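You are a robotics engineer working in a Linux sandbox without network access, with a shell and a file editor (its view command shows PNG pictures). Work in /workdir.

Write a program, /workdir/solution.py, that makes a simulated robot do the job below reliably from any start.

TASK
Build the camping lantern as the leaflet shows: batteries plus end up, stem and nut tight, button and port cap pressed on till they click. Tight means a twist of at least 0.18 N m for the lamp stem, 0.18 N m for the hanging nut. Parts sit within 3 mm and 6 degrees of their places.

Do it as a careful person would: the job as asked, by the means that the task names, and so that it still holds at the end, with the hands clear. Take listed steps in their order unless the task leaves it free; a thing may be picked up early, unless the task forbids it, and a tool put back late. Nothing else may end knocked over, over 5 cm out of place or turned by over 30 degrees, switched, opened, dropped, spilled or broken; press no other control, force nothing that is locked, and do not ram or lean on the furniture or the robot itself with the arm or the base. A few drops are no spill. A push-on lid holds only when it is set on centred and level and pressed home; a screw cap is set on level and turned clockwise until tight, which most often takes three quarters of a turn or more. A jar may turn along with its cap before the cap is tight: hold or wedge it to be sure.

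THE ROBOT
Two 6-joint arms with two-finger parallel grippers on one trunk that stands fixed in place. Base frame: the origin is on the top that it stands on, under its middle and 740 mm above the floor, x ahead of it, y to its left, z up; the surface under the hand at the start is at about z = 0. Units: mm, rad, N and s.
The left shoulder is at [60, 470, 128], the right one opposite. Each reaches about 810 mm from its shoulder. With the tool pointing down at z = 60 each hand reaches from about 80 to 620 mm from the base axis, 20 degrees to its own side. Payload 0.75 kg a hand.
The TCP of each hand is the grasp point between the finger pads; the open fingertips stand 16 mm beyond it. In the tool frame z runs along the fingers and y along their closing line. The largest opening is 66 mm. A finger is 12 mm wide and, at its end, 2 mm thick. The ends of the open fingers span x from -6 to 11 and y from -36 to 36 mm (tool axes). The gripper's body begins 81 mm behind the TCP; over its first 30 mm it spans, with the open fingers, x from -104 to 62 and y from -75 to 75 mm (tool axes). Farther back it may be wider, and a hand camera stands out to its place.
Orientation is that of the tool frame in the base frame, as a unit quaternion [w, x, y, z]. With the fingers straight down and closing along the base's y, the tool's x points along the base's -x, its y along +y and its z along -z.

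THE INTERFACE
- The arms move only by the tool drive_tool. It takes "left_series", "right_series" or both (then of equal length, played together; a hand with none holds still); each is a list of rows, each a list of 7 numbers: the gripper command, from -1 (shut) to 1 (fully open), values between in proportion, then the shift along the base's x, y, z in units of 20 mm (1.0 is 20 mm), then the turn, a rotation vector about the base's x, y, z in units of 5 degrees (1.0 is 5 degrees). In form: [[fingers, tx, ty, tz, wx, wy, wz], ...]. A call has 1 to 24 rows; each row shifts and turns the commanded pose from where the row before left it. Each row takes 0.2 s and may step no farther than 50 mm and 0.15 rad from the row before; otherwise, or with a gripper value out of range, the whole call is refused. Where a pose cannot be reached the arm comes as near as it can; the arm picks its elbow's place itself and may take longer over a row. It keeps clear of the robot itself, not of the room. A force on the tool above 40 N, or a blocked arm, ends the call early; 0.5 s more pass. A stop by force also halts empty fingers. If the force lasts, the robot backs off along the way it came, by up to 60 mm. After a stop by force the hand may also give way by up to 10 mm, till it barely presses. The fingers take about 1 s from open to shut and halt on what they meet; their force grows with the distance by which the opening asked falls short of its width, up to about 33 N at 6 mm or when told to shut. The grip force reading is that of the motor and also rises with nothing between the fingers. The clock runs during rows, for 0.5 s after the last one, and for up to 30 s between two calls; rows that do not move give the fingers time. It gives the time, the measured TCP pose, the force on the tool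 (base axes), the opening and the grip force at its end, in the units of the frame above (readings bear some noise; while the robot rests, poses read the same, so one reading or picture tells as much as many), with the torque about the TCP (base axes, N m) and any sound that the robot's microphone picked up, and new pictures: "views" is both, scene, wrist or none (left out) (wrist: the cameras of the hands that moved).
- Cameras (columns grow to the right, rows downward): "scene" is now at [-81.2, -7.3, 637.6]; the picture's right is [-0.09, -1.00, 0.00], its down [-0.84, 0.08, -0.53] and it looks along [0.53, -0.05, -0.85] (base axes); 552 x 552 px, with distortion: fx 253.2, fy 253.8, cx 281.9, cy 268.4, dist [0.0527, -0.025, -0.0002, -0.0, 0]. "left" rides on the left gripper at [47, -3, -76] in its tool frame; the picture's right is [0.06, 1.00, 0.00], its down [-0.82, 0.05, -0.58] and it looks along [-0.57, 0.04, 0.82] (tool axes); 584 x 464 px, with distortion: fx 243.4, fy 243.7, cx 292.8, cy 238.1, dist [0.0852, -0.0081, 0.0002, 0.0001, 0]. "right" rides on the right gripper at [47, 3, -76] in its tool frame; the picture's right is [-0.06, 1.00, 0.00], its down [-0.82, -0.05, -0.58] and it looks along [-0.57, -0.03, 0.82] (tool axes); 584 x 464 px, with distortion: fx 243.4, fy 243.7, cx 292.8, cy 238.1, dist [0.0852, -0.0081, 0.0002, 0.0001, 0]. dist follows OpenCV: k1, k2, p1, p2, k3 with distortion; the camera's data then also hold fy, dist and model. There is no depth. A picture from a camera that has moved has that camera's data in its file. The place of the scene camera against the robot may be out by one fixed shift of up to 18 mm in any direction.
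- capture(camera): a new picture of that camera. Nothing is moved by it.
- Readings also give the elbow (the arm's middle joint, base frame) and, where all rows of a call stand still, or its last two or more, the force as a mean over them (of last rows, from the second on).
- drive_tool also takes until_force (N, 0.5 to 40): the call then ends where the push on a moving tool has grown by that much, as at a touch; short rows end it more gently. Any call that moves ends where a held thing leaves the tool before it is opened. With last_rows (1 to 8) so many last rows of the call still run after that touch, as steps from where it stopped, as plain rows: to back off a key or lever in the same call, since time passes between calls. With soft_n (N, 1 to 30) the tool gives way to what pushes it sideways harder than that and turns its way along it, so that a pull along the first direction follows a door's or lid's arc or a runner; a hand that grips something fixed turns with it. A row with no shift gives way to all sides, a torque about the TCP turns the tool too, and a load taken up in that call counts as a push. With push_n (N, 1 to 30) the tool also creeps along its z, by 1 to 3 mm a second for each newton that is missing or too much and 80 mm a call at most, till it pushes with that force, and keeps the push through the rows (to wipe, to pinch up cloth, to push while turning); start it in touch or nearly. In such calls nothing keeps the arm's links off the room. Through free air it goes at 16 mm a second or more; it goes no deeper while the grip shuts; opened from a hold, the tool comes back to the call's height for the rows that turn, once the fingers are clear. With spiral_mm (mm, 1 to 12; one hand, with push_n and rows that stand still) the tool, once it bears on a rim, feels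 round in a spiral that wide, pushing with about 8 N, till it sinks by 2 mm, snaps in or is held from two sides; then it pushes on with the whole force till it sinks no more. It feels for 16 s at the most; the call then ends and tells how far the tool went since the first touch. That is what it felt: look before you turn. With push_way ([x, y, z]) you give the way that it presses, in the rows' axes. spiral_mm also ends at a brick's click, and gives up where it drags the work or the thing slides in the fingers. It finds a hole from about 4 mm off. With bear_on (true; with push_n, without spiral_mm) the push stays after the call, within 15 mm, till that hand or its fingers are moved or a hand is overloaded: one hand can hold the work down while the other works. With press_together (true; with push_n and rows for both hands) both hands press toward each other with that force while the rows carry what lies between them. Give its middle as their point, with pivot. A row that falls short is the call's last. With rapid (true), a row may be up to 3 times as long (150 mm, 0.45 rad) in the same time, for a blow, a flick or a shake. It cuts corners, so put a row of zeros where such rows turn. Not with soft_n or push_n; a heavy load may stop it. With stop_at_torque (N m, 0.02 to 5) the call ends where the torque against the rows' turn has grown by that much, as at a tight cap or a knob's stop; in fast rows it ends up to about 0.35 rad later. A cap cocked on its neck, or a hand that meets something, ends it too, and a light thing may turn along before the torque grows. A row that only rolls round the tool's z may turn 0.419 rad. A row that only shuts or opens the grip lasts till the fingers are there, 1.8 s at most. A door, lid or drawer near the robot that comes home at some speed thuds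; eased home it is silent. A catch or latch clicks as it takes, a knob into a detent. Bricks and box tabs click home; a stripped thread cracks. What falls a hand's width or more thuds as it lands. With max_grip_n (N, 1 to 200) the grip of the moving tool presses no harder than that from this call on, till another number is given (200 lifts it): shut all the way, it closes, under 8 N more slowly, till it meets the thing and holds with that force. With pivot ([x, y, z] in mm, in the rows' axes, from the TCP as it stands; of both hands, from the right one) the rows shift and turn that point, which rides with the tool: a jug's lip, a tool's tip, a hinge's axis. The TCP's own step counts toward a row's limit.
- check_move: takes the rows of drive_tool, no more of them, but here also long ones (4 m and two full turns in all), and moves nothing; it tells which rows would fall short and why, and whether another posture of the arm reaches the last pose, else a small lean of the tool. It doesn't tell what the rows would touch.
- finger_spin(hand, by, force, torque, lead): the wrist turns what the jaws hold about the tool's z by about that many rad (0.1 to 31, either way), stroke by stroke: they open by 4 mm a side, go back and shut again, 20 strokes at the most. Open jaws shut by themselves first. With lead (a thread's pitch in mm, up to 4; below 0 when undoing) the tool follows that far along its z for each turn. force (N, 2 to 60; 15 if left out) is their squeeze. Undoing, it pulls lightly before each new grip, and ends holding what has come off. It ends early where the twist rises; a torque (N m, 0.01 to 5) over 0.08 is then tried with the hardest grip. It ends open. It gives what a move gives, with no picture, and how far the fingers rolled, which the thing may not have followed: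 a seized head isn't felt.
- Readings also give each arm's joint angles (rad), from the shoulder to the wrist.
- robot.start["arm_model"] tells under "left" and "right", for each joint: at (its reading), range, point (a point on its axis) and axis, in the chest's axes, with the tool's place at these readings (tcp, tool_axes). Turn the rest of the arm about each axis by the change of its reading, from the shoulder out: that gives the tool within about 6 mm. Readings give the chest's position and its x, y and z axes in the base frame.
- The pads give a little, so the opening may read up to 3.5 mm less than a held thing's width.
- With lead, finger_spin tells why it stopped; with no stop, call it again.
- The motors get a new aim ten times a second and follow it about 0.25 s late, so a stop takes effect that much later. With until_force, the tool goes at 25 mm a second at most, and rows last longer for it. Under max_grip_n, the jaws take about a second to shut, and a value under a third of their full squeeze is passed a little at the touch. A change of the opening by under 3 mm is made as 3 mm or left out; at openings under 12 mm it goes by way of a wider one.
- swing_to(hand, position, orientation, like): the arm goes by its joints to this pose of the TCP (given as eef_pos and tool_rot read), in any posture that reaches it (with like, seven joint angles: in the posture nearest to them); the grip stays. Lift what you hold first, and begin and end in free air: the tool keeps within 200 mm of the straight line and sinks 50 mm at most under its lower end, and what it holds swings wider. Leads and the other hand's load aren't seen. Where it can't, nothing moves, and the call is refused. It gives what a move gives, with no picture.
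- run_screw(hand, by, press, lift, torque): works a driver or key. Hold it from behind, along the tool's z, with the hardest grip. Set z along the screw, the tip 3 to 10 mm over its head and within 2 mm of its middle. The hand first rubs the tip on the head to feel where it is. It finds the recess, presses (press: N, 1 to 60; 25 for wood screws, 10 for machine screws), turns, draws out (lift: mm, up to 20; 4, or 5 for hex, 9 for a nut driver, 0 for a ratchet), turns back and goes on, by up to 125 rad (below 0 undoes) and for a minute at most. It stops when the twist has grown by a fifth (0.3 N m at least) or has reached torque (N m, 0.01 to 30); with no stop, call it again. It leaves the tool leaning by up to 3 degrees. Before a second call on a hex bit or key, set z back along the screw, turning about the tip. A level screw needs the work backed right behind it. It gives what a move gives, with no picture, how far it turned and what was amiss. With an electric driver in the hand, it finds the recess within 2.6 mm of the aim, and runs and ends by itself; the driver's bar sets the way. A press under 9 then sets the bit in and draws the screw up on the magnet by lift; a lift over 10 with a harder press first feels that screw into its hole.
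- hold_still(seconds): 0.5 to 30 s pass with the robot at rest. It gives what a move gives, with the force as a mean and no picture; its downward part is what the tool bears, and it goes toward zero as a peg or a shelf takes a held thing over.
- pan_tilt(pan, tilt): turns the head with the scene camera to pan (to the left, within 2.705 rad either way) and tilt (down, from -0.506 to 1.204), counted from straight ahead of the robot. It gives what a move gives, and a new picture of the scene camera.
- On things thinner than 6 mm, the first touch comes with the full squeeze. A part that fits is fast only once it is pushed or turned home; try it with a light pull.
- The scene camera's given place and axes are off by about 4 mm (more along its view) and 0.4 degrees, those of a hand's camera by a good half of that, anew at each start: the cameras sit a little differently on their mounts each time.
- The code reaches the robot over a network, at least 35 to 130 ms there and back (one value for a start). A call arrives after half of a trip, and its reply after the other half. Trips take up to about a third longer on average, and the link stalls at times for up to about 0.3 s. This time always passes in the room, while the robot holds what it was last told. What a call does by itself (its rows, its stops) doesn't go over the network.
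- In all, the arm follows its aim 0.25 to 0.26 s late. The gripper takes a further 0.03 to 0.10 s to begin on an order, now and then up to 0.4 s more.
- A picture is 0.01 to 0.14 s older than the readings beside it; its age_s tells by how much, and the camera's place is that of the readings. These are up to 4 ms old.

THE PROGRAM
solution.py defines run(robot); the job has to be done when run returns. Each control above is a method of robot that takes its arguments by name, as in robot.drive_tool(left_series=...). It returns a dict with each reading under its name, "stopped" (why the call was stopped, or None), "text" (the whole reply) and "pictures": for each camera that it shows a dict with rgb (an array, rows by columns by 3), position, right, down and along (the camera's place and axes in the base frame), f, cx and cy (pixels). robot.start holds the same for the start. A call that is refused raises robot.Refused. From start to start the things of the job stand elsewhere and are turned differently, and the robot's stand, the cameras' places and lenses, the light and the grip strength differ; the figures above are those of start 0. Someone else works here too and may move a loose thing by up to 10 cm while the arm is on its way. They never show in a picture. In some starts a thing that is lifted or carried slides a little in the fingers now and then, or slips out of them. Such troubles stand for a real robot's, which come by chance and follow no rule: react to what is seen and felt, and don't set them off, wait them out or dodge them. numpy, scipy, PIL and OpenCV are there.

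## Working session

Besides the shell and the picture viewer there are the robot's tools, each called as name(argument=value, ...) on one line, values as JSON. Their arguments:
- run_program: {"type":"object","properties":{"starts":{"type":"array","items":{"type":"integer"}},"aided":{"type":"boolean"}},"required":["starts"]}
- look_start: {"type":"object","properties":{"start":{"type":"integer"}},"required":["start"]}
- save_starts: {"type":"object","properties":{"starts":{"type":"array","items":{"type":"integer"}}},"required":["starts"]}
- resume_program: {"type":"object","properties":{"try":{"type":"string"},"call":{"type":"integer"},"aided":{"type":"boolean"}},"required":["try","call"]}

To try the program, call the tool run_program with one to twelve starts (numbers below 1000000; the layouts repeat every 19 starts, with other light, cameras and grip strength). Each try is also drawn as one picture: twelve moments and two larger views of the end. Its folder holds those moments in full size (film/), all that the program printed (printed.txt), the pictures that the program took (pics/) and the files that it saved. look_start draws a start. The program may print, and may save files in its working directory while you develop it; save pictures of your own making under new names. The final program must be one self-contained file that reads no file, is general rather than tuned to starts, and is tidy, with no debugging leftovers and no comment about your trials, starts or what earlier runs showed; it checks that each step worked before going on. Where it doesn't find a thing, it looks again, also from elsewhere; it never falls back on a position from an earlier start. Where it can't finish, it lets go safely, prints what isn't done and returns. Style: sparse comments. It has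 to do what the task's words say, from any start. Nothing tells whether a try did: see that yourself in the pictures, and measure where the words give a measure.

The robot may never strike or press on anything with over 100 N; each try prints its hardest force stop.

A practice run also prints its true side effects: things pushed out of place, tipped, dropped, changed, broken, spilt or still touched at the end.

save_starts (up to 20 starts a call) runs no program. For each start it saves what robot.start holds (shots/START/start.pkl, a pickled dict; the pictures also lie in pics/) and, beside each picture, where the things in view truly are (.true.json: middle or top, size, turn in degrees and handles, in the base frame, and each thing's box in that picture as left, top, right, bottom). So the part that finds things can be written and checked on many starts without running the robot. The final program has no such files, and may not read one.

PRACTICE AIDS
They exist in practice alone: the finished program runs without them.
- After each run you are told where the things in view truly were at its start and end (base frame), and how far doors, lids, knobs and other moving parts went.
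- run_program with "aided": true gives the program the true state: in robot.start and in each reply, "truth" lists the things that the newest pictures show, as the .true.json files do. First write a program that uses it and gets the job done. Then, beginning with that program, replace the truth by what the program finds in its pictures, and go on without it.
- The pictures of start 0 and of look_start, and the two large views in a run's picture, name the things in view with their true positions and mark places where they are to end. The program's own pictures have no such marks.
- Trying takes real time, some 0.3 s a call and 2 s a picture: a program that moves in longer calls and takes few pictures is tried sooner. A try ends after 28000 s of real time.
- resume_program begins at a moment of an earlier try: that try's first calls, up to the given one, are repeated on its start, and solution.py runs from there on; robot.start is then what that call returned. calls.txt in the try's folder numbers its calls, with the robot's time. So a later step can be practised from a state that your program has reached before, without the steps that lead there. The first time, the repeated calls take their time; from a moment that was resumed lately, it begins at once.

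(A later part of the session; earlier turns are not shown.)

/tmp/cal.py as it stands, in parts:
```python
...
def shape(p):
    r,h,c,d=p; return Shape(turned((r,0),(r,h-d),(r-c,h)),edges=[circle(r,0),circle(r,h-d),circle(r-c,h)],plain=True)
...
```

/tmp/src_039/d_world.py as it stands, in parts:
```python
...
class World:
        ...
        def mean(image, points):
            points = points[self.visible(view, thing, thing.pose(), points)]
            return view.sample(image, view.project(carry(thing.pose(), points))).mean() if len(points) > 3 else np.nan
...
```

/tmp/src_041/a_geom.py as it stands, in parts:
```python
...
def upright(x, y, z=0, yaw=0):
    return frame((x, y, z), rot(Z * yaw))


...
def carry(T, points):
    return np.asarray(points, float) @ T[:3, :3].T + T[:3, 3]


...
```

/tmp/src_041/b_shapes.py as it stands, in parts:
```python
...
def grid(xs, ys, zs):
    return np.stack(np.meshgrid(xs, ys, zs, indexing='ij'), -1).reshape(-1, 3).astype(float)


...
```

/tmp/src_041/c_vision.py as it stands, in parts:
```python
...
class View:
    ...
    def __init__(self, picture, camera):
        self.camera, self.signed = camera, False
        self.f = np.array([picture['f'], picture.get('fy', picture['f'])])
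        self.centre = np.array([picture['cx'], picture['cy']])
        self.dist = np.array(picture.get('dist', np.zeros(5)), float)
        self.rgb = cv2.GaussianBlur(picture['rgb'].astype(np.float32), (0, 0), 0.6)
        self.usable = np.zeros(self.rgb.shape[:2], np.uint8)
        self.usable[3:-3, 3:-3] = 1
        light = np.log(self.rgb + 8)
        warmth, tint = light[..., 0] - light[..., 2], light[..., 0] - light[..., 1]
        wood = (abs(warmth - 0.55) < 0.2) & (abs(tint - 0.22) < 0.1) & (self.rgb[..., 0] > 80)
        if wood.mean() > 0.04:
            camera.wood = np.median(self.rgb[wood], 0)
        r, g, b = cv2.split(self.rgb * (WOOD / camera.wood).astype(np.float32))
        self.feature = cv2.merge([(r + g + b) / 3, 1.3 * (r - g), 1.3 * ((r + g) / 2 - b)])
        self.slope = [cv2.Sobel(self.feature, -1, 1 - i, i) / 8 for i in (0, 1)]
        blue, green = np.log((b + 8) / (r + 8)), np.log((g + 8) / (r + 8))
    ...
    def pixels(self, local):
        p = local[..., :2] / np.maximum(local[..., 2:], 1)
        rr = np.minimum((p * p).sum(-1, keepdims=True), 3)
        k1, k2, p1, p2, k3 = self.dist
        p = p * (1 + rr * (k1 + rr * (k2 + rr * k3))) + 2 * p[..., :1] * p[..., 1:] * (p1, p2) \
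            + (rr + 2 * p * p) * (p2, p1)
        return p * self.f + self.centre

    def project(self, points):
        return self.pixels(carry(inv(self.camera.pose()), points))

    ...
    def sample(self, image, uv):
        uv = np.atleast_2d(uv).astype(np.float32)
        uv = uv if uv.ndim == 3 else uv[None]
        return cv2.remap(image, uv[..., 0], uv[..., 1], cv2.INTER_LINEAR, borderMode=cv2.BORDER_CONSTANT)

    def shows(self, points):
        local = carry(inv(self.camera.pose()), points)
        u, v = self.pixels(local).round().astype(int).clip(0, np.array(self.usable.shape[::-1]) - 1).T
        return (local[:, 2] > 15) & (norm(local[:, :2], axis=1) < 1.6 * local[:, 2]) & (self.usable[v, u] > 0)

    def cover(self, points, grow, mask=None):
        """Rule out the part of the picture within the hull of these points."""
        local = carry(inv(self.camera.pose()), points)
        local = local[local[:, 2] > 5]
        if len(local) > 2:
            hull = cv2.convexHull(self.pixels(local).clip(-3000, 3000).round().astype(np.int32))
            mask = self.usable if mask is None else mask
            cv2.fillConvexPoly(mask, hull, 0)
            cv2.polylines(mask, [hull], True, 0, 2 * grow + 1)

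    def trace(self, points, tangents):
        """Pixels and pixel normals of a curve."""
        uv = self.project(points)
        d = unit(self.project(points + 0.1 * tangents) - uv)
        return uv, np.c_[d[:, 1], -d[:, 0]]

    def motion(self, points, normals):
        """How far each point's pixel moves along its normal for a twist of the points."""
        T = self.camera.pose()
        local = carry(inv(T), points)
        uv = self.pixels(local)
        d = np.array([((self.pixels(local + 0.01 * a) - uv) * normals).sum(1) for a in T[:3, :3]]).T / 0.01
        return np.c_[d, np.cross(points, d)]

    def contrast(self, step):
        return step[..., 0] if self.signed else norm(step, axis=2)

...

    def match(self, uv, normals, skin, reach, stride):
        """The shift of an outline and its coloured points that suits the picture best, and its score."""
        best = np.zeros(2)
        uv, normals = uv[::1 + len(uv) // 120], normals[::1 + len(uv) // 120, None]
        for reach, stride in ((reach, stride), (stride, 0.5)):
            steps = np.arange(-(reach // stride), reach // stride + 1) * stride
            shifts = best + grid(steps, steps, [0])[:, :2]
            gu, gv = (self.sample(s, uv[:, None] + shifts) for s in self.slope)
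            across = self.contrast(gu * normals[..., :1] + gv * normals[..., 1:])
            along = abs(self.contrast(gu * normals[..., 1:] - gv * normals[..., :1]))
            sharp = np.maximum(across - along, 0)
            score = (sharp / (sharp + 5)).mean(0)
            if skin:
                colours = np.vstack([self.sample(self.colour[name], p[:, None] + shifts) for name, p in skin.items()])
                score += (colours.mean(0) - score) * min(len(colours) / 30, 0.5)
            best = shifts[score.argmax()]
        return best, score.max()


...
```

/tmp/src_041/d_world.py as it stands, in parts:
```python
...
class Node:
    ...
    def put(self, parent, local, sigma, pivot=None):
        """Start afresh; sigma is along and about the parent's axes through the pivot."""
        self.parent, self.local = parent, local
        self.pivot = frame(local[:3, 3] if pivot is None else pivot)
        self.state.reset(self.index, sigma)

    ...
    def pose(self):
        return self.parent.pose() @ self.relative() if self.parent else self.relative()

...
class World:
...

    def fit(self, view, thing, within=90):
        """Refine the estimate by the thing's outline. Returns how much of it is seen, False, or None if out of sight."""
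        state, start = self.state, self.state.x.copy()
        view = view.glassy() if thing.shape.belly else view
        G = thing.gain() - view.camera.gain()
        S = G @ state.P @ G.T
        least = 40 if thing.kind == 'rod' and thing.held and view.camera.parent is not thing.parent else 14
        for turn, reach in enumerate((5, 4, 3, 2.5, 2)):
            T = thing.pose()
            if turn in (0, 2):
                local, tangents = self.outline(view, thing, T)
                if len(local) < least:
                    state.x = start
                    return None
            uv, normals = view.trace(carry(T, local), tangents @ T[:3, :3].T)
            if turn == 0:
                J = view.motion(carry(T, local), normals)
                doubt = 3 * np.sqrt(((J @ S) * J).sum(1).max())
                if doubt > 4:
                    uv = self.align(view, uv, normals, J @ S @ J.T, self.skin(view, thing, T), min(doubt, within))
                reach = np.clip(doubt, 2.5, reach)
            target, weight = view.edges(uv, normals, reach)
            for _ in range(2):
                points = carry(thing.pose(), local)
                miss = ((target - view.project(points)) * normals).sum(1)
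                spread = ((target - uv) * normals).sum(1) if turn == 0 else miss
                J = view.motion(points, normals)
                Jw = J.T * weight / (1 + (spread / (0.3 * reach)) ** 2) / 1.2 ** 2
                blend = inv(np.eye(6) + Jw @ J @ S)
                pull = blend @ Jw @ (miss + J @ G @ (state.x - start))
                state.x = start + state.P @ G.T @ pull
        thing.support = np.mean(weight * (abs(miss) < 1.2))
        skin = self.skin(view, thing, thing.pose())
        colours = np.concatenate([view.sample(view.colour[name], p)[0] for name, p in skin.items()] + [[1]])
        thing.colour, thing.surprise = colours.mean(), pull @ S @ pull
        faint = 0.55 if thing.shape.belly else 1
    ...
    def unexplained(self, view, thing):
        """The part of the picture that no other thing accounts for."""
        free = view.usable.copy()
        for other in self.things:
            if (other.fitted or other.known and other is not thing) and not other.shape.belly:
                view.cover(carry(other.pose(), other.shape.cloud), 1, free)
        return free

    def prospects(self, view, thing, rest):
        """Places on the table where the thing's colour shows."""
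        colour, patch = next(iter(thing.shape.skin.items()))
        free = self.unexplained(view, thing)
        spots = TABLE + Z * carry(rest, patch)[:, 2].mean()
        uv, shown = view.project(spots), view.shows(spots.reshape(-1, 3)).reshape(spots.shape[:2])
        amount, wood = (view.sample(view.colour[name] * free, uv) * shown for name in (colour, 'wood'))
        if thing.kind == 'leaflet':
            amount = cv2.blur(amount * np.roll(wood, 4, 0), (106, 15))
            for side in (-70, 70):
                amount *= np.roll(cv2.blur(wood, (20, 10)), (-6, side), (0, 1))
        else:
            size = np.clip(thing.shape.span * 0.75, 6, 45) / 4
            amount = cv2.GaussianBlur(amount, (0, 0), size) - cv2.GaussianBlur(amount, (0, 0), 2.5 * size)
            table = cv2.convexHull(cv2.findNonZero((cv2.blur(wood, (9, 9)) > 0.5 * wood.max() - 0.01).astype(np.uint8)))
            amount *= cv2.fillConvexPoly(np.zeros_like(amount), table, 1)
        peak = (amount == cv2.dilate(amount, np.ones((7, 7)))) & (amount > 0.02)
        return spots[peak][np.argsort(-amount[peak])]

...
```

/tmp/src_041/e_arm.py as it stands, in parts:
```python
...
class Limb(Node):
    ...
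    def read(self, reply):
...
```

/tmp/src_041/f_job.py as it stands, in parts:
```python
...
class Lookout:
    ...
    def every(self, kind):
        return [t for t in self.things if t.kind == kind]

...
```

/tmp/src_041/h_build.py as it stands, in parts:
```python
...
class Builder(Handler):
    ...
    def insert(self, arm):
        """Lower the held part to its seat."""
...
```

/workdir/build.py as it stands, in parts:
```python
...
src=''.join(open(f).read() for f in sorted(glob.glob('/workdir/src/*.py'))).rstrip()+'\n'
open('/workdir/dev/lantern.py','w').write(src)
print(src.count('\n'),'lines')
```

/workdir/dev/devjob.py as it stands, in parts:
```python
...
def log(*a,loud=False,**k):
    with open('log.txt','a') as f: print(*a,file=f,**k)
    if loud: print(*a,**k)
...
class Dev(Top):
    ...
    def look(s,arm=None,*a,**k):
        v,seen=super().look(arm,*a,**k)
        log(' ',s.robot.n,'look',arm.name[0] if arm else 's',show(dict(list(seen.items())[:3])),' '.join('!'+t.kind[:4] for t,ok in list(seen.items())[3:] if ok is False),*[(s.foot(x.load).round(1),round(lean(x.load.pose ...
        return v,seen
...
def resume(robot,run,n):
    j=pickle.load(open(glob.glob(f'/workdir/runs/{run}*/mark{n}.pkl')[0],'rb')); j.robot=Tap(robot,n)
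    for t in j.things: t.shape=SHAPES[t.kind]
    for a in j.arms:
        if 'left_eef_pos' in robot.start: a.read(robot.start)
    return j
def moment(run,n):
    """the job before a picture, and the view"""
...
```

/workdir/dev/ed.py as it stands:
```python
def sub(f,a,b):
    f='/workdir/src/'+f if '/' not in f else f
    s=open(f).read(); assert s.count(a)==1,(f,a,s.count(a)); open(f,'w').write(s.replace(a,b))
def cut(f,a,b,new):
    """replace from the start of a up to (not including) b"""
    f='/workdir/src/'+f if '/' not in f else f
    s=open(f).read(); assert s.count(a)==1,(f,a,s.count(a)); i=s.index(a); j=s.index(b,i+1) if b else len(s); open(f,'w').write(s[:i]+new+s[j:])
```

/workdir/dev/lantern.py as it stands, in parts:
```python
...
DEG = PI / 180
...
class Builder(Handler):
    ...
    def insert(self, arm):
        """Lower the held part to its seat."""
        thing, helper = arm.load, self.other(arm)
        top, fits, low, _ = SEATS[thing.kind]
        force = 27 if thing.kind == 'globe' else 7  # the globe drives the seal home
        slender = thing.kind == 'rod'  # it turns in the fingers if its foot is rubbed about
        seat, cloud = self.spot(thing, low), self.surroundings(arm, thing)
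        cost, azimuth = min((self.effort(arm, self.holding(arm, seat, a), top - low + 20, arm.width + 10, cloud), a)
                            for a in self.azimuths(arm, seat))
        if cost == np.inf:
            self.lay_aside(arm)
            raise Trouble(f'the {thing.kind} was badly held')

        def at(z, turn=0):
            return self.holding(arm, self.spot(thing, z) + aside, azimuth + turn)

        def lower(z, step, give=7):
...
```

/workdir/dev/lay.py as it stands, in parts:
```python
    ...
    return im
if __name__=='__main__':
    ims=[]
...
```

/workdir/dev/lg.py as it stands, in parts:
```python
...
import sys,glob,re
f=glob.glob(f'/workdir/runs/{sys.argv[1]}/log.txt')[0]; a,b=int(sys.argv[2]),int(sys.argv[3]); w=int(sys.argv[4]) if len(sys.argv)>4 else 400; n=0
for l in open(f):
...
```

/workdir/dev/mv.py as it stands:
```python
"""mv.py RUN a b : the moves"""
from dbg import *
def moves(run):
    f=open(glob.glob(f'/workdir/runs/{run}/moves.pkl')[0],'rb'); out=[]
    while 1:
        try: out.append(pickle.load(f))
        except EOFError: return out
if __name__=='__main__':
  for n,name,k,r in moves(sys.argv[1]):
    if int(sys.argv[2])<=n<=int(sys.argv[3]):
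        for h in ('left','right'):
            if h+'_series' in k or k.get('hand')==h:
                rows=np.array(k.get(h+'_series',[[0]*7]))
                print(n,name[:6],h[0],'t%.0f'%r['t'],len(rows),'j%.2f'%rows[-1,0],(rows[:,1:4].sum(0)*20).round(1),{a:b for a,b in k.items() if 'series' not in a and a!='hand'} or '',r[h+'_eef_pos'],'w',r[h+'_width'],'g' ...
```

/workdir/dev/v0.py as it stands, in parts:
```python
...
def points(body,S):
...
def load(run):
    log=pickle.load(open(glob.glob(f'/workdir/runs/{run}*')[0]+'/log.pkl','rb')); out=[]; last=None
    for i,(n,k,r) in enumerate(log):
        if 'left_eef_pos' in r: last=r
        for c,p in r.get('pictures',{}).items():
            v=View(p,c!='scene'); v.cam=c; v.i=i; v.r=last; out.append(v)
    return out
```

```bash
cd /workdir/dev; cat > /tmp/e4.py <<'EOF'
import sys; sys.path.insert(0,'/workdir/dev')
from ed import *
C='c_vision.py'; D='d_world.py'
sub(C,'''        self.usable = np.zeros(self.rgb.shape[:2], np.uint8)
        self.usable[3:-3, 3:-3] = 1
''','''        self.range = np.zeros(self.rgb.shape[:2], np.float32)  # how far the sight is free
        self.range[3:-3, 3:-3] = np.inf
''')
sub(C,"np.array(self.usable.shape[::-1])","np.array(self.range.shape[::-1])")
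sub(C,"(self.usable[v, u] > 0)","(local[:, 2] < self.range[v, u])")
cut(C,'    def cover(','    def trace','''    def cover(self, points, grow):
        """Rule out what lies in or behind the hull of these points."""
        local = carry(inv(self.camera.pose()), points)
        if len(ahead := local[local[:, 2] > 5]) > 2:
            hull = cv2.convexHull(self.pixels(ahead).clip(-3000, 3000).round().astype(np.int32))
            limit, depth = np.full_like(self.range, np.inf), local[:, 2].min() - 15
            cv2.fillConvexPoly(limit, hull, depth)
            self.range = np.minimum(self.range, cv2.polylines(limit, [hull], True, depth, 2 * grow + 1))

''')
cut(C,'    def match(','''            if skin:''','''    def sharpness(self, uv, normals):
        """For each column of pixels, how well the picture's edges run across these normals."""
        nu, nv = normals.T[..., None]
        gu, gv = (self.sample(s, uv) for s in self.slope)
        across, along = gu * nu[..., None] + gv * nv[..., None], gu * nv[..., None] - gv * nu[..., None]
        sharp = np.maximum(self.contrast(across) - abs(self.contrast(along)), 0)
        return (sharp / (sharp + 5)).mean(0)

    def match(self, uv, normals, skin, reach, stride):
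        """The shift of an outline and its coloured points that suits the picture best, and its score."""
        best = np.zeros(2)
        uv, normals = uv[::1 + len(uv) // 120], normals[::1 + len(uv) // 120]
        for reach, stride in ((reach, stride), (stride, 0.5)):
            steps = np.arange(-(reach // stride), reach // stride + 1) * stride
            shifts = best + grid(steps, steps, [0])[:, :2]
            score = self.sharpness(uv[:, None] + shifts, normals)
''')
cut(D,'        free = view.usable.copy()','    def prospects','''        view = copy.copy(view)
        for other in self.things:
            if (other.fitted or other.known and other is not thing) and not other.shape.belly and other.parent is not thing:
                view.cover(carry(other.pose(), other.shape.cloud), 1)
        return np.isinf(view.range).astype(np.uint8)

''')
sub(D,'''    def fit(self''','''    def swing(self, view, uv, normals, covariance):
        """A rod's outline, moved in the two ways that are most in doubt so that it suits the picture best."""
        variances, modes = np.linalg.eigh(covariance)
        modes = modes[:, -2:] * np.sqrt(variances[-2:])
        amounts = grid(*[np.linspace(-3, 3, 2 * int(4 * size) + 3) for size in abs(modes).max(0).clip(max=15)], [0])[:, :2].T
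        tries = uv[:, None] + normals[:, None] * (modes @ amounts)[..., None]
        return tries[:, np.argmax(view.sharpness(tries, normals) - 0.01 * (amounts ** 2).sum(0))]

    def fit(self''')
sub(D,'''        least = 40 if thing.kind == 'rod' and thing.held and view.camera.parent is not thing.parent else 14
''','''        slender = thing.kind == 'rod'
        core = Z if slender else 1  # the width of a shiny rod tells nothing of its distance
        least = 30 if slender and view.camera.parent is not thing.parent else 14
''')
sub(D,'''                J = view.motion(carry(T, local), normals)
''','''                J = view.motion(carry(T, local * core), normals)
''')
sub(D,'''                if doubt > 4:
''','''                if doubt > 4 and slender:
                    uv, reach = self.swing(view, uv, normals, J @ S @ J.T), 2.5
                elif doubt > 4:
''')
sub(D,'''                points = carry(thing.pose(), local)
                miss = ((target - view.project(points)) * normals).sum(1)
''','''                miss = ((target - view.project(carry(thing.pose(), local))) * normals).sum(1)
''')
sub(D,'''                J = view.motion(points, normals)
''','''                J = view.motion(carry(thing.pose(), local * core), normals)
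''')
EOF
python /tmp/e4.py; grep -n usable ../src/*.py dbg.py devjob.py; cd ..; python build.py; cd dev
cat > /tmp/t8.py <<'EOF'
import sys; sys.path.insert(0,'/workdir/dev')
from devjob import *
import re
def tilt(j,r): return (inv(j.base.pose())@r.pose())[:2,2]/DEG
def sig(j,r): return np.sqrt(np.linalg.eigvalsh(j.world.state.P[np.ix_(r.index[3:5],r.index[3:5])])[-1])/DEG
if __name__=='__main__':
 for d in sorted(glob.glob('/workdir/runs/'+sys.argv[1])):
    run=d.split('/')[-1]; t=open(d+'/log.txt').read(); o=[]
    for m in re.finditer(r'\d+ release (\w) \n\s*(\d+) look \w[^\n]*\n\s*(\d+) look',t):
        j,arm=moment(run,int(m[2])); rods=[r for r in j.every('rod') if r.fitted and norm(carry(r.pose(),Z*150)-arm.at)<25]
        if not rods or not arm: continue
        r=rods[0]; r.put(j.base,upright(*r.place,20),np.array([.5,.5,.5,.035,.035,0]))
        a=j.look(arm,j.base)[1].get(r); j.robot=moment(run,int(m[3]))[0].robot; b=j.look(j.other(arm),j.base)[1].get(r)
        f=lambda v:'-' if v is None else '%.0f'%(v*10)
        w=arm.pose()[:3,:2].T@(r.pose()[:3,2]*(1,1,0))/DEG
        o.append('%s#%d(%.1f %.1f)%s%s%s'%(m[2],j.every('rod').index(r),*w,f(a),f(b),'?%.1f'%sig(j,r) if sig(j,r)>.5 else ''))
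    print(run[9:],*o)
EOF
python /tmp/t8.py '041*'
```

```text
dbg.py:7:    if mask: im[view.usable==0]=(im[view.usable==0]*.7+(50,0,0)).astype(np.uint8)
1997 lines
35 770#0(-0.1 -0.9)97 826#1(0.5 -0.1)97 880#2(-1.2 -1.6)77 896#2(0.3 -1.9)55 917#2(0.3 0.1)88 1050#3(0.0 0.0)-0?2.0
38 892#0(-0.2 0.0)-8?2.0 948#1(2.3 0.6)97 963#1(0.0 0.1)98 1017#2(-0.7 2.4)60 1033#2(0.5 -0.2)86 1096#3(-0.7 0.5)-9 1108#3(0.4 1.1)-8?1.2 1125#3(-0.3 -0.4)-8?1.2 1139#3(0.9 -0.7)-9
41 888#0(-0.0 -1.0)90 913#0(-2.7 0.0)98 972#1(3.3 -0.2)99 992#1(0.5 -0.1)89 1056#2(0.4 -0.3)87 1124#3(-2.1 0.3)88 1142#3(2.2 1.9)-8 1158#3(-0.2 -2.4)-8?1.7 1173#3(1.1 1.7)-9 1189#3(1.1 2.3)-8
43 848#0(0.2 0.1)88 904#1(0.5 -0.1)87 956#2(0.5 0.0)88 1023#3(0.9 2.8)-8?0.5 1043#3(-0.2 0.7)07?0.7 1062#3(-0.5 -0.7)-8 1081#3(0.3 -0.0)98
47 798#0(-4.5 -0.4)68 818#0(-0.8 1.2)-8?2.0 835#0(0.0 -0.0)-8?2.0 886#1(0.5 -0.0)98 942#2(-1.2 -0.8)86 962#2(2.0 -1.9)98 979#2(0.3 -1.4)75 997#2(0.7 -2.3)65 1059#3(2.7 1.8)-7 1076#3(0.3 0.1)87
50 794#0(0.2 0.0)97 853#1(-0.0 0.0)99 906#2(-0.2 1.0)6- 919#2(0.7 0.1)9- 972#3(2.6 -1.3)77
51 832#0(1.0 1.4)80 848#0(-0.1 2.0)98 864#0(2.9 0.2)97 884#0(-2.0 0.5)97 903#0(-0.8 1.3)98 967#1(-1.2 1.1)88 1026#2(0.3 0.1)109 1075#3(-1.7 2.2)65 1090#3(0.3 1.0)66 1106#3(-4.7 0.4)7- 1124#3(0.6 0.1)87
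56 784#0(-5.1 2.0)66 802#0(-6.9 -0.1)75 816#0(-0.1 0.2)-9?2.0 874#1(-0.4 0.7)98 933#2(0.2 -0.1)79 998#3(0.1 0.1)89
58 816#0(0.4 0.2)89 874#1(0.8 -0.1)9- 930#2(-2.0 -1.9)87 947#2(0.8 -1.1)60 963#2(-1.3 0.9)98 980#2(-0.2 1.8)60 1000#2(1.3 -0.0)60 1061#3(1.6 2.1)-9?2.0
59 863#0(-0.9 2.9)-8?2.0 921#1(-4.1 2.3)60 941#1(0.7 0.0)89 1000#2(0.2 -0.0)98 1056#3(-2.2 -1.2)-7?2.0 1074#3(0.0 0.0)-8?2.0
72 896#0(0.9 -1.4)68 917#0(0.6 -0.0)89 976#1(1.3 -0.5)-7 1517#2(0.7 -0.3)-10?2.0 1534#2(-0.6 0.3)-8?2.0 1551#2(-0.9 -1.4)67 1611#3(-0.5 0.4)6-?0.6
74 855#0(-0.9 2.2)-8?2.0 871#0(0.4 0.2)-8?0.6 927#1(-1.2 -0.3)97 946#1(0.5 1.6)70 965#1(-1.5 -0.6)88 985#1(0.6 -0.2)87 1038#2(0.4 2.6)57 1053#2(-0.1 0.2)70 1070#2(0.3 -0.1)77 1128#3(1.3 0.4)-7?2.0 1145#3(1.9 0.6)-6?2.0 1162#3(2.4 0.8)-7?2.0
```

```bash
cd /workdir/dev; sed -i 's/im\[view.usable==0\]/im[np.isfinite(view.range)]/g' dbg.py; python - <<'EOF'
from devjob import *
for f in sorted(glob.glob('/workdir/runs/038_start100/st/*.pkl'))[-25:]:
    j,name,p=pickle.load(open(f,'rb'))
    r=[t for t in p['truth'] or [] if 'rod' in str(t)[:60]] if isinstance(p['truth'],list) else p['truth']
    if r: print(name,str(r)[:900]); break
EOF
python mv.py 041_start51 820 903 | cut -c1-150
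```

```text
left [{'name': 'guard rod', 'centre': [419.0, 409.0, 88.0], 'size': [6.0, 6.0, 160.0], 'yaw': -106.0, 'tilt': 0, 'foot_top_z': [8.0, 168.0]}, {'name': 'guard rod', 'centre': [460.0, 397.0, 88.0], 'size': [6.0, 6.0, 160.0], 'yaw': -96.0, 'tilt': 0, 'foot_top_z': [8.0, 168.0]}, {'name': 'guard rod', 'centre': [499.0, 383.0, 88.0], 'size': [6.0, 6.0, 160.0], 'yaw': -106.0, 'tilt': 2, 'foot_top_z': [8.0, 168.0]}, {'name': 'guard rod', 'centre': [634.0, 404.0, 8.0], 'size': [6.0, 6.0, 160.0], 'yaw': 98.0, 'tilt': 93, 'foot_top_z': [-1.0, 16.0]}]
822 drive_ l t1517 4 j-1.00 [-0.4 -0.4 -0.5]  [186.7, 67.8, 177.2] w 4.7 g 33.3 F [3.5, -15.0, 2.1]  
823 drive_ l t1519 4 j-1.00 [-0.4 -0.4  0.6]  [186.7, 67.8, 177.2] w 4.7 g 32.5 F [2.1, -6.7, -1.1]  
824 drive_ l t1520 4 j-1.00 [-0.4 -0.4  0.6]  [186.7, 67.8, 177.2] w 4.7 g 33.3 F [1.4, -5.6, -2.7]  
825 drive_ l t1522 4 j-1.00 [-0.4 -0.4  0.6]  [186.7, 67.8, 177.2] w 4.7 g 33.2 F [2.5, -6.8, -2.9]  
826 drive_ l t1523 4 j-1.00 [-0.4 -0.4  0.6]  [186.6, 66.9, 178.7] w 4.7 g 32.9 F [4.8, -13.5, 2.5]  
827 drive_ l t1524 4 j-1.00 [-0.3  0.1 -1.5]  [186.4, 67.0, 178.6] w 4.7 g 32.8 F [2.7, -13.2, 2.0]  
828 drive_ l t1526 4 j-1.00 [-0.2  0.1 -2.4]  [186.1, 67.3, 175.7] w 4.7 g 32.9 F [3.6, -14.6, 2.5]  
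829 drive_ l t1528 9 j-1.00 [0. 0. 0.] {'max_grip_n': 1} [185.8, 66.5, 175.6] w 5.6 g 3.4 F [4.5, -12.5, 2.4]  
830 drive_ l t1531 9 j-0.48 [0. 0. 0.] {'max_grip_n': 1} [185.7, 66.7, 175.6] w 16.6 g 0.1 F [2.4, -8.6, -1.2]  
831 drive_ l t1532 1 j-0.48 [0. 0. 0.] {'max_grip_n': 200} [185.7, 66.7, 175.6] w 16.6 g 0.0 F [3.1, -8.2, -2.1]  
834 drive_ l t1534 4 j-0.09 [0. 0. 0.] {'max_grip_n': 200} [185.8, 66.5, 175.6] w 29.5 g 0.1 F [3.6, -12.3, 1.3]  
835 drive_ l t1536 4 j-0.09 [-3.5  3.8 -0.5]  [182.1, 69.4, 176.3] w 29.5 g 0.1 F [4.7, -14.9, 1.8]  
836 drive_ l t1537 4 j-0.09 [-0.5  1.5 -0.8]  [181.8, 70.8, 175.6] w 29.5 g 0.1 F [4.4, -13.8, 2.5]  
837 drive_ l t1539 4 j-1.00 [0. 0. 0.] {'max_grip_n': 200} [181.7, 70.8, 175.6] w 4.7 g 33.1 F [3.0, -11.6, 0.9]  
838 drive_ l t1540 4 j-1.00 [ 6.2 -4.6 -2.1]  [182.7, 70.0, 177.6] w 4.7 g 32.9 F [-4.9, 12.2, -5.4]  
839 drive_ l t1542 4 j-1.00 [ 3.6 -2.5  0.4]  [187.0, 67.7, 177.5] w 4.7 g 32.6 F [-2.2, 4.3, -1.0]  
840 drive_ l t1543 4 j-1.00 [ 0.1 -1.   0.4]  [187.1, 67.7, 177.6] w 4.7 g 32.6 F [-3.5, 11.4, -3.7]  
841 drive_ l t1545 4 j-1.00 [ 0.5 -0.9  0.4]  [187.8, 66.4, 177.8] w 4.7 g 33.4 F [-3.8, 12.1, -5.0]  
842 drive_ l t1546 4 j-1.00 [ 0.  -0.1 -1.4]  [188.9, 66.5, 177.9] w 4.7 g 33.0 F [-2.6, 10.2, -2.8]  
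843 drive_ l t1548 4 j-1.00 [-1.6 -0.5 -1.7]  [189.8, 65.9, 176.6] w 4.7 g 32.8 F [-2.5, 7.9, -2.1]  
844 drive_ l t1549 4 j-1.00 [-2.2  1.  -1.5]  [189.5, 66.6, 175.7] w 4.7 g 33.2 F [-2.1, 10.8, -3.9]  
845 drive_ l t1552 9 j-1.00 [0. 0. 0.] {'max_grip_n': 1} [189.0, 66.5, 175.7] w 5.6 g 3.2 F [-1.9, 4.6, -1.0]  
846 drive_ l t1554 9 j-0.48 [0. 0. 0.] {'max_grip_n': 1} [188.4, 66.1, 175.7] w 16.6 g 0.0 F [-1.0, 5.8, -0.8]  
847 drive_ l t1555 1 j-0.48 [0. 0. 0.] {'max_grip_n': 200} [188.4, 66.1, 175.7] w 16.6 g 0.0 F [-1.5, 5.7, -0.5]  
850 drive_ l t1557 4 j-0.09 [0. 0. 0.] {'max_grip_n': 200} [188.6, 66.1, 175.7] w 29.5 g 0.1 F [-0.6, 5.0, -0.6]  
851 drive_ l t1559 4 j-0.09 [ 3.9  4.3 -6.5]  [189.9, 67.8, 171.4] w 29.5 g 0.2 F [-0.3, -3.0, 4.4]  
852 drive_ l t1560 4 j-0.09 [ 2.3  1.8 -0.8]  [192.4, 69.6, 169.5] w 29.5 g 0.2 F [0.7, -5.2, 4.8]  
853 drive_ l t1562 4 j-1.00 [0. 0. 0.] {'max_grip_n': 200} [192.9, 69.7, 169.5] w 4.7 g 33.0 F [-0.7, -0.9, 0.5]  
854 drive_ l t1563 4 j-1.00 [-5.1 -4.2  8. ]  [189.6, 68.3, 174.1] w 4.7 g 33.2 F [-2.4, 8.4, -5.1]  
855 drive_ l t1565 4 j-1.00 [-1.8 -1.2  1.8]  [189.1, 67.7, 176.7] w 4.7 g 33.3 F [-2.4, 11.8, -5.4]  
856 drive_ l t1566 4 j-1.00 [-1.4 -0.8  0. ]  [188.0, 67.2, 176.7] w 4.7 g 33.2 F [-1.0, 10.4, -4.3]  
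857 drive_ l t1568 4 j-1.00 [-0.9 -0.5 -0. ]  [187.4, 66.6, 176.7] w 4.7 g 32.9 F [-2.1, 11.8, -5.0]  
858 drive_ l t1569 4 j-1.00 [-0.2 -0.1 -1.4]  [187.4, 66.6, 176.7] w 4.7 g 33.4 F [-2.5, 9.5, -3.4]  
859 drive_ l t1571 4 j-1.00 [-0.2 -0.2 -2.1]  [187.3, 66.4, 176.2] w 4.7 g 33.1 F [0.2, 4.7, 2.2]  
860 drive_ l t1572 12 j-1.00 [ 0.  0. 18.] {'until_force': 0.5} [187.5, 66.3, 176.2] w 4.7 g 33.1 F [-0.3, -2.8, 1.7] stopped in row 2 (left hand): th
861 drive_ l t1574 9 j-1.00 [0. 0. 0.] {'max_grip_n': 1} [187.0, 66.2, 176.1] w 5.6 g 3.6 F [-0.5, 1.7, -2.6]  
862 drive_ l t1577 9 j-0.48 [0. 0. 0.] {'max_grip_n': 1} [187.2, 66.2, 176.1] w 16.6 g 0.0 F [-0.6, 5.9, -3.5]  
863 drive_ l t1578 1 j-0.48 [0. 0. 0.] {'max_grip_n': 200} [187.2, 66.2, 176.1] w 16.6 g 0.1 F [-1.5, 5.6, -2.6]  
866 drive_ l t1580 4 j-0.09 [0. 0. 0.] {'max_grip_n': 200} [187.4, 66.3, 176.1] w 29.5 g 0.1 F [-0.9, 6.4, -2.8]  
867 drive_ l t1581 4 j-0.09 [-7.   3.   3.8]  [181.5, 66.8, 175.8] w 29.5 g 0.1 F [3.5, -13.9, 2.7]  
868 drive_ l t1583 4 j-0.09 [-1.6  1.7 -0.3]  [179.7, 69.5, 175.1] w 29.5 g 0.0 F [3.7, -14.7, 2.9]  
869 drive_ l t1585 4 j-1.00 [0. 0. 0.] {'max_grip_n': 200} [179.6, 69.9, 175.1] w 4.7 g 33.3 F [2.6, -7.7, 0.2]  
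870 drive_ l t1586 4 j-1.00 [ 7.4 -4.4 -2.8]  [182.7, 67.8, 176.5] w 4.7 g 33.1 F [-4.1, 11.4, 0.3]  
871 drive_ l t1588 4 j-1.00 [ 3.  -1.   0.1]  [185.6, 67.1, 176.8] w 4.7 g 33.8 F [-3.6, 11.9, -5.0]  
872 drive_ l t1589 4 j-1.00 [ 1.  -0.5 -0. ]  [186.3, 66.9, 176.7] w 4.7 g 33.5 F [-3.5, 11.1, -3.5]  
873 drive_ l t1590 4 j-1.00 [ 0.5 -0.4  0. ]  [187.5, 65.6, 177.1] w 4.7 g 33.0 F [-4.2, 12.3, -5.6]  
874 drive_ l t1592 4 j-1.00 [-0.3  0.5 -0.2]  [188.4, 65.4, 177.0] w 4.7 g 32.7 F [-2.5, 7.8, -2.5]  
875 drive_ l t1593 4 j-1.00 [-2.5  0.1 -0.1]  [188.4, 65.5, 177.0] w 4.7 g 32.6 F [1.6, -2.9, 1.9]  
876 drive_ l t1595 4 j-1.00 [-1.   0.5 -0.1]  [187.8, 66.8, 177.0] w 4.7 g 33.0 F [-0.9, 5.6, -3.3]  
877 drive_ l t1596 4 j-1.00 [-0.5 -0.4 -1.9]  [187.7, 66.8, 177.0] w 4.7 g 33.4 F [1.3, 0.4, 1.7]  
878 drive_ l t1598 4 j-1.00 [-0.4 -0.4 -2.3]  [187.8, 66.7, 175.1] w 4.7 g 33.3 F [-1.6, 9.1, -2.7]  
879 drive_ l t1599 4 j-1.00 [-0.5 -0.4 -1.4]  [187.7, 66.6, 175.1] w 4.7 g 33.6 F [0.3, 5.0, 3.6]  
880 drive_ l t1601 4 j-1.00 [-0.4 -0.3 -1.4]  [187.4, 66.0, 175.0] w 4.7 g 33.1 F [-2.1, 9.3, 1.5]  
881 drive_ l t1603 9 j-1.00 [0. 0. 0.] {'max_grip_n': 1} [187.1, 65.9, 174.9] w 5.6 g 3.3 F [-0.4, 2.3, 4.1]  
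882 drive_ l t1606 9 j-0.48 [0. 0. 0.] {'max_grip_n': 1} [187.0, 65.7, 173.6] w 16.6 g 0.0 F [-1.4, 2.6, 2.1]  
883 drive_ l t1607 1 j-0.48 [0. 0. 0.] {'max_grip_n': 200} [187.0, 65.7, 173.6] w 16.6 g 0.1 F [-1.1, 1.8, 2.1]  
886 drive_ l t1609 4 j-0.09 [0. 0. 0.] {'max_grip_n': 200} [187.0, 65.4, 172.2] w 29.5 g 0.0 F [-0.6, 4.7, -0.1]  
887 drive_ l t1610 4 j-0.09 [5.  1.  2.6]  [188.7, 66.9, 172.3] w 29.5 g 0.0 F [-3.9, 11.7, -4.3]  
888 drive_ l t1612 4 j-0.09 [ 2.8 -0.3  2.3]  [191.0, 65.7, 174.2] w 29.5 g 0.0 F [-2.3, 3.4, -0.5]  
889 drive_ l t1613 4 j-0.09 [1.2 0.5 1. ]  [191.1, 66.5, 174.1] w 29.5 g 0.0 F [-2.7, 6.7, -3.9]  
890 drive_ l t1615 4 j-0.09 [ 1.1 -0.1  1.1]  [192.6, 67.0, 174.5] w 29.5 g 0.0 F [-1.8, 8.6, -5.6]  
891 drive_ l t1616 4 j-1.00 [0. 0. 0.] {'max_grip_n': 200} [193.1, 66.5, 174.5] w 4.7 g 33.2 F [-1.7, -0.3, 0.4]  
892 drive_ l t1618 4 j-1.00 [-5.4 -0.6  1.5]  [190.8, 66.3, 174.9] w 4.7 g 32.8 F [-0.2, 5.0, -3.1]  
893 drive_ l t1619 4 j-1.00 [-2.5 -0.1  1.2]  [189.1, 66.4, 177.0] w 4.7 g 33.2 F [-1.8, 6.9, -5.7]  
894 drive_ l t1621 4 j-1.00 [-1.3 -0.2  0. ]  [187.7, 66.1, 178.1] w 4.7 g 32.9 F [-0.4, 8.0, -6.0]  
895 drive_ l t1622 4 j-1.00 [-0.3 -0.  -0.7]  [187.6, 66.0, 178.1] w 4.7 g 33.4 F [-0.3, 2.9, -2.3]  
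896 drive_ l t1624 4 j-1.00 [-0.2  0.1 -1.4]  [186.8, 66.2, 178.1] w 4.7 g 33.2 F [-1.4, 9.9, -3.7]  
897 drive_ l t1625 4 j-1.00 [ 1.9  0.4 -2.3]  [186.6, 66.1, 176.9] w 4.7 g 32.7 F [-2.0, 7.8, -2.3]  
898 drive_ l t1627 4 j-1.00 [ 0.5 -0.  -1.3]  [186.5, 65.5, 175.2] w 4.7 g 33.3 F [-3.4, 11.0, -4.3]  
899 drive_ l t1628 4 j-1.00 [ 0.5  0.3 -1.2]  [186.6, 65.5, 174.9] w 4.7 g 33.0 F [-2.5, 7.0, -0.4]  
900 drive_ l t1630 9 j-1.00 [0. 0. 0.] {'max_grip_n': 1} [187.0, 66.7, 174.7] w 5.6 g 3.5 F [-2.1, 4.9, 1.3]  
901 drive_ l t1633 9 j-0.48 [0. 0. 0.] {'max_grip_n': 1} [187.3, 66.3, 174.7] w 16.6 g 0.1 F [0.2, 0.5, 2.2]  
902 drive_ l t1634 1 j-0.48 [0. 0. 0.] {'max_grip_n': 200} [187.3, 66.3, 174.7] w 16.6 g 0.1 F [-0.8, 0.1, 2.6]  
```

```bash
cd /workdir; ls; wc -l src/*.py
```

```text
build.py
dev
pics
runs
shots
solution.py
src
start0
v
   123 src/a_geom.py
   180 src/b_shapes.py
   148 src/c_vision.py
   361 src/d_world.py
   330 src/e_arm.py
   151 src/f_job.py
   319 src/g_skills.py
   367 src/h_build.py
    18 src/i_run.py
  1997 total
```

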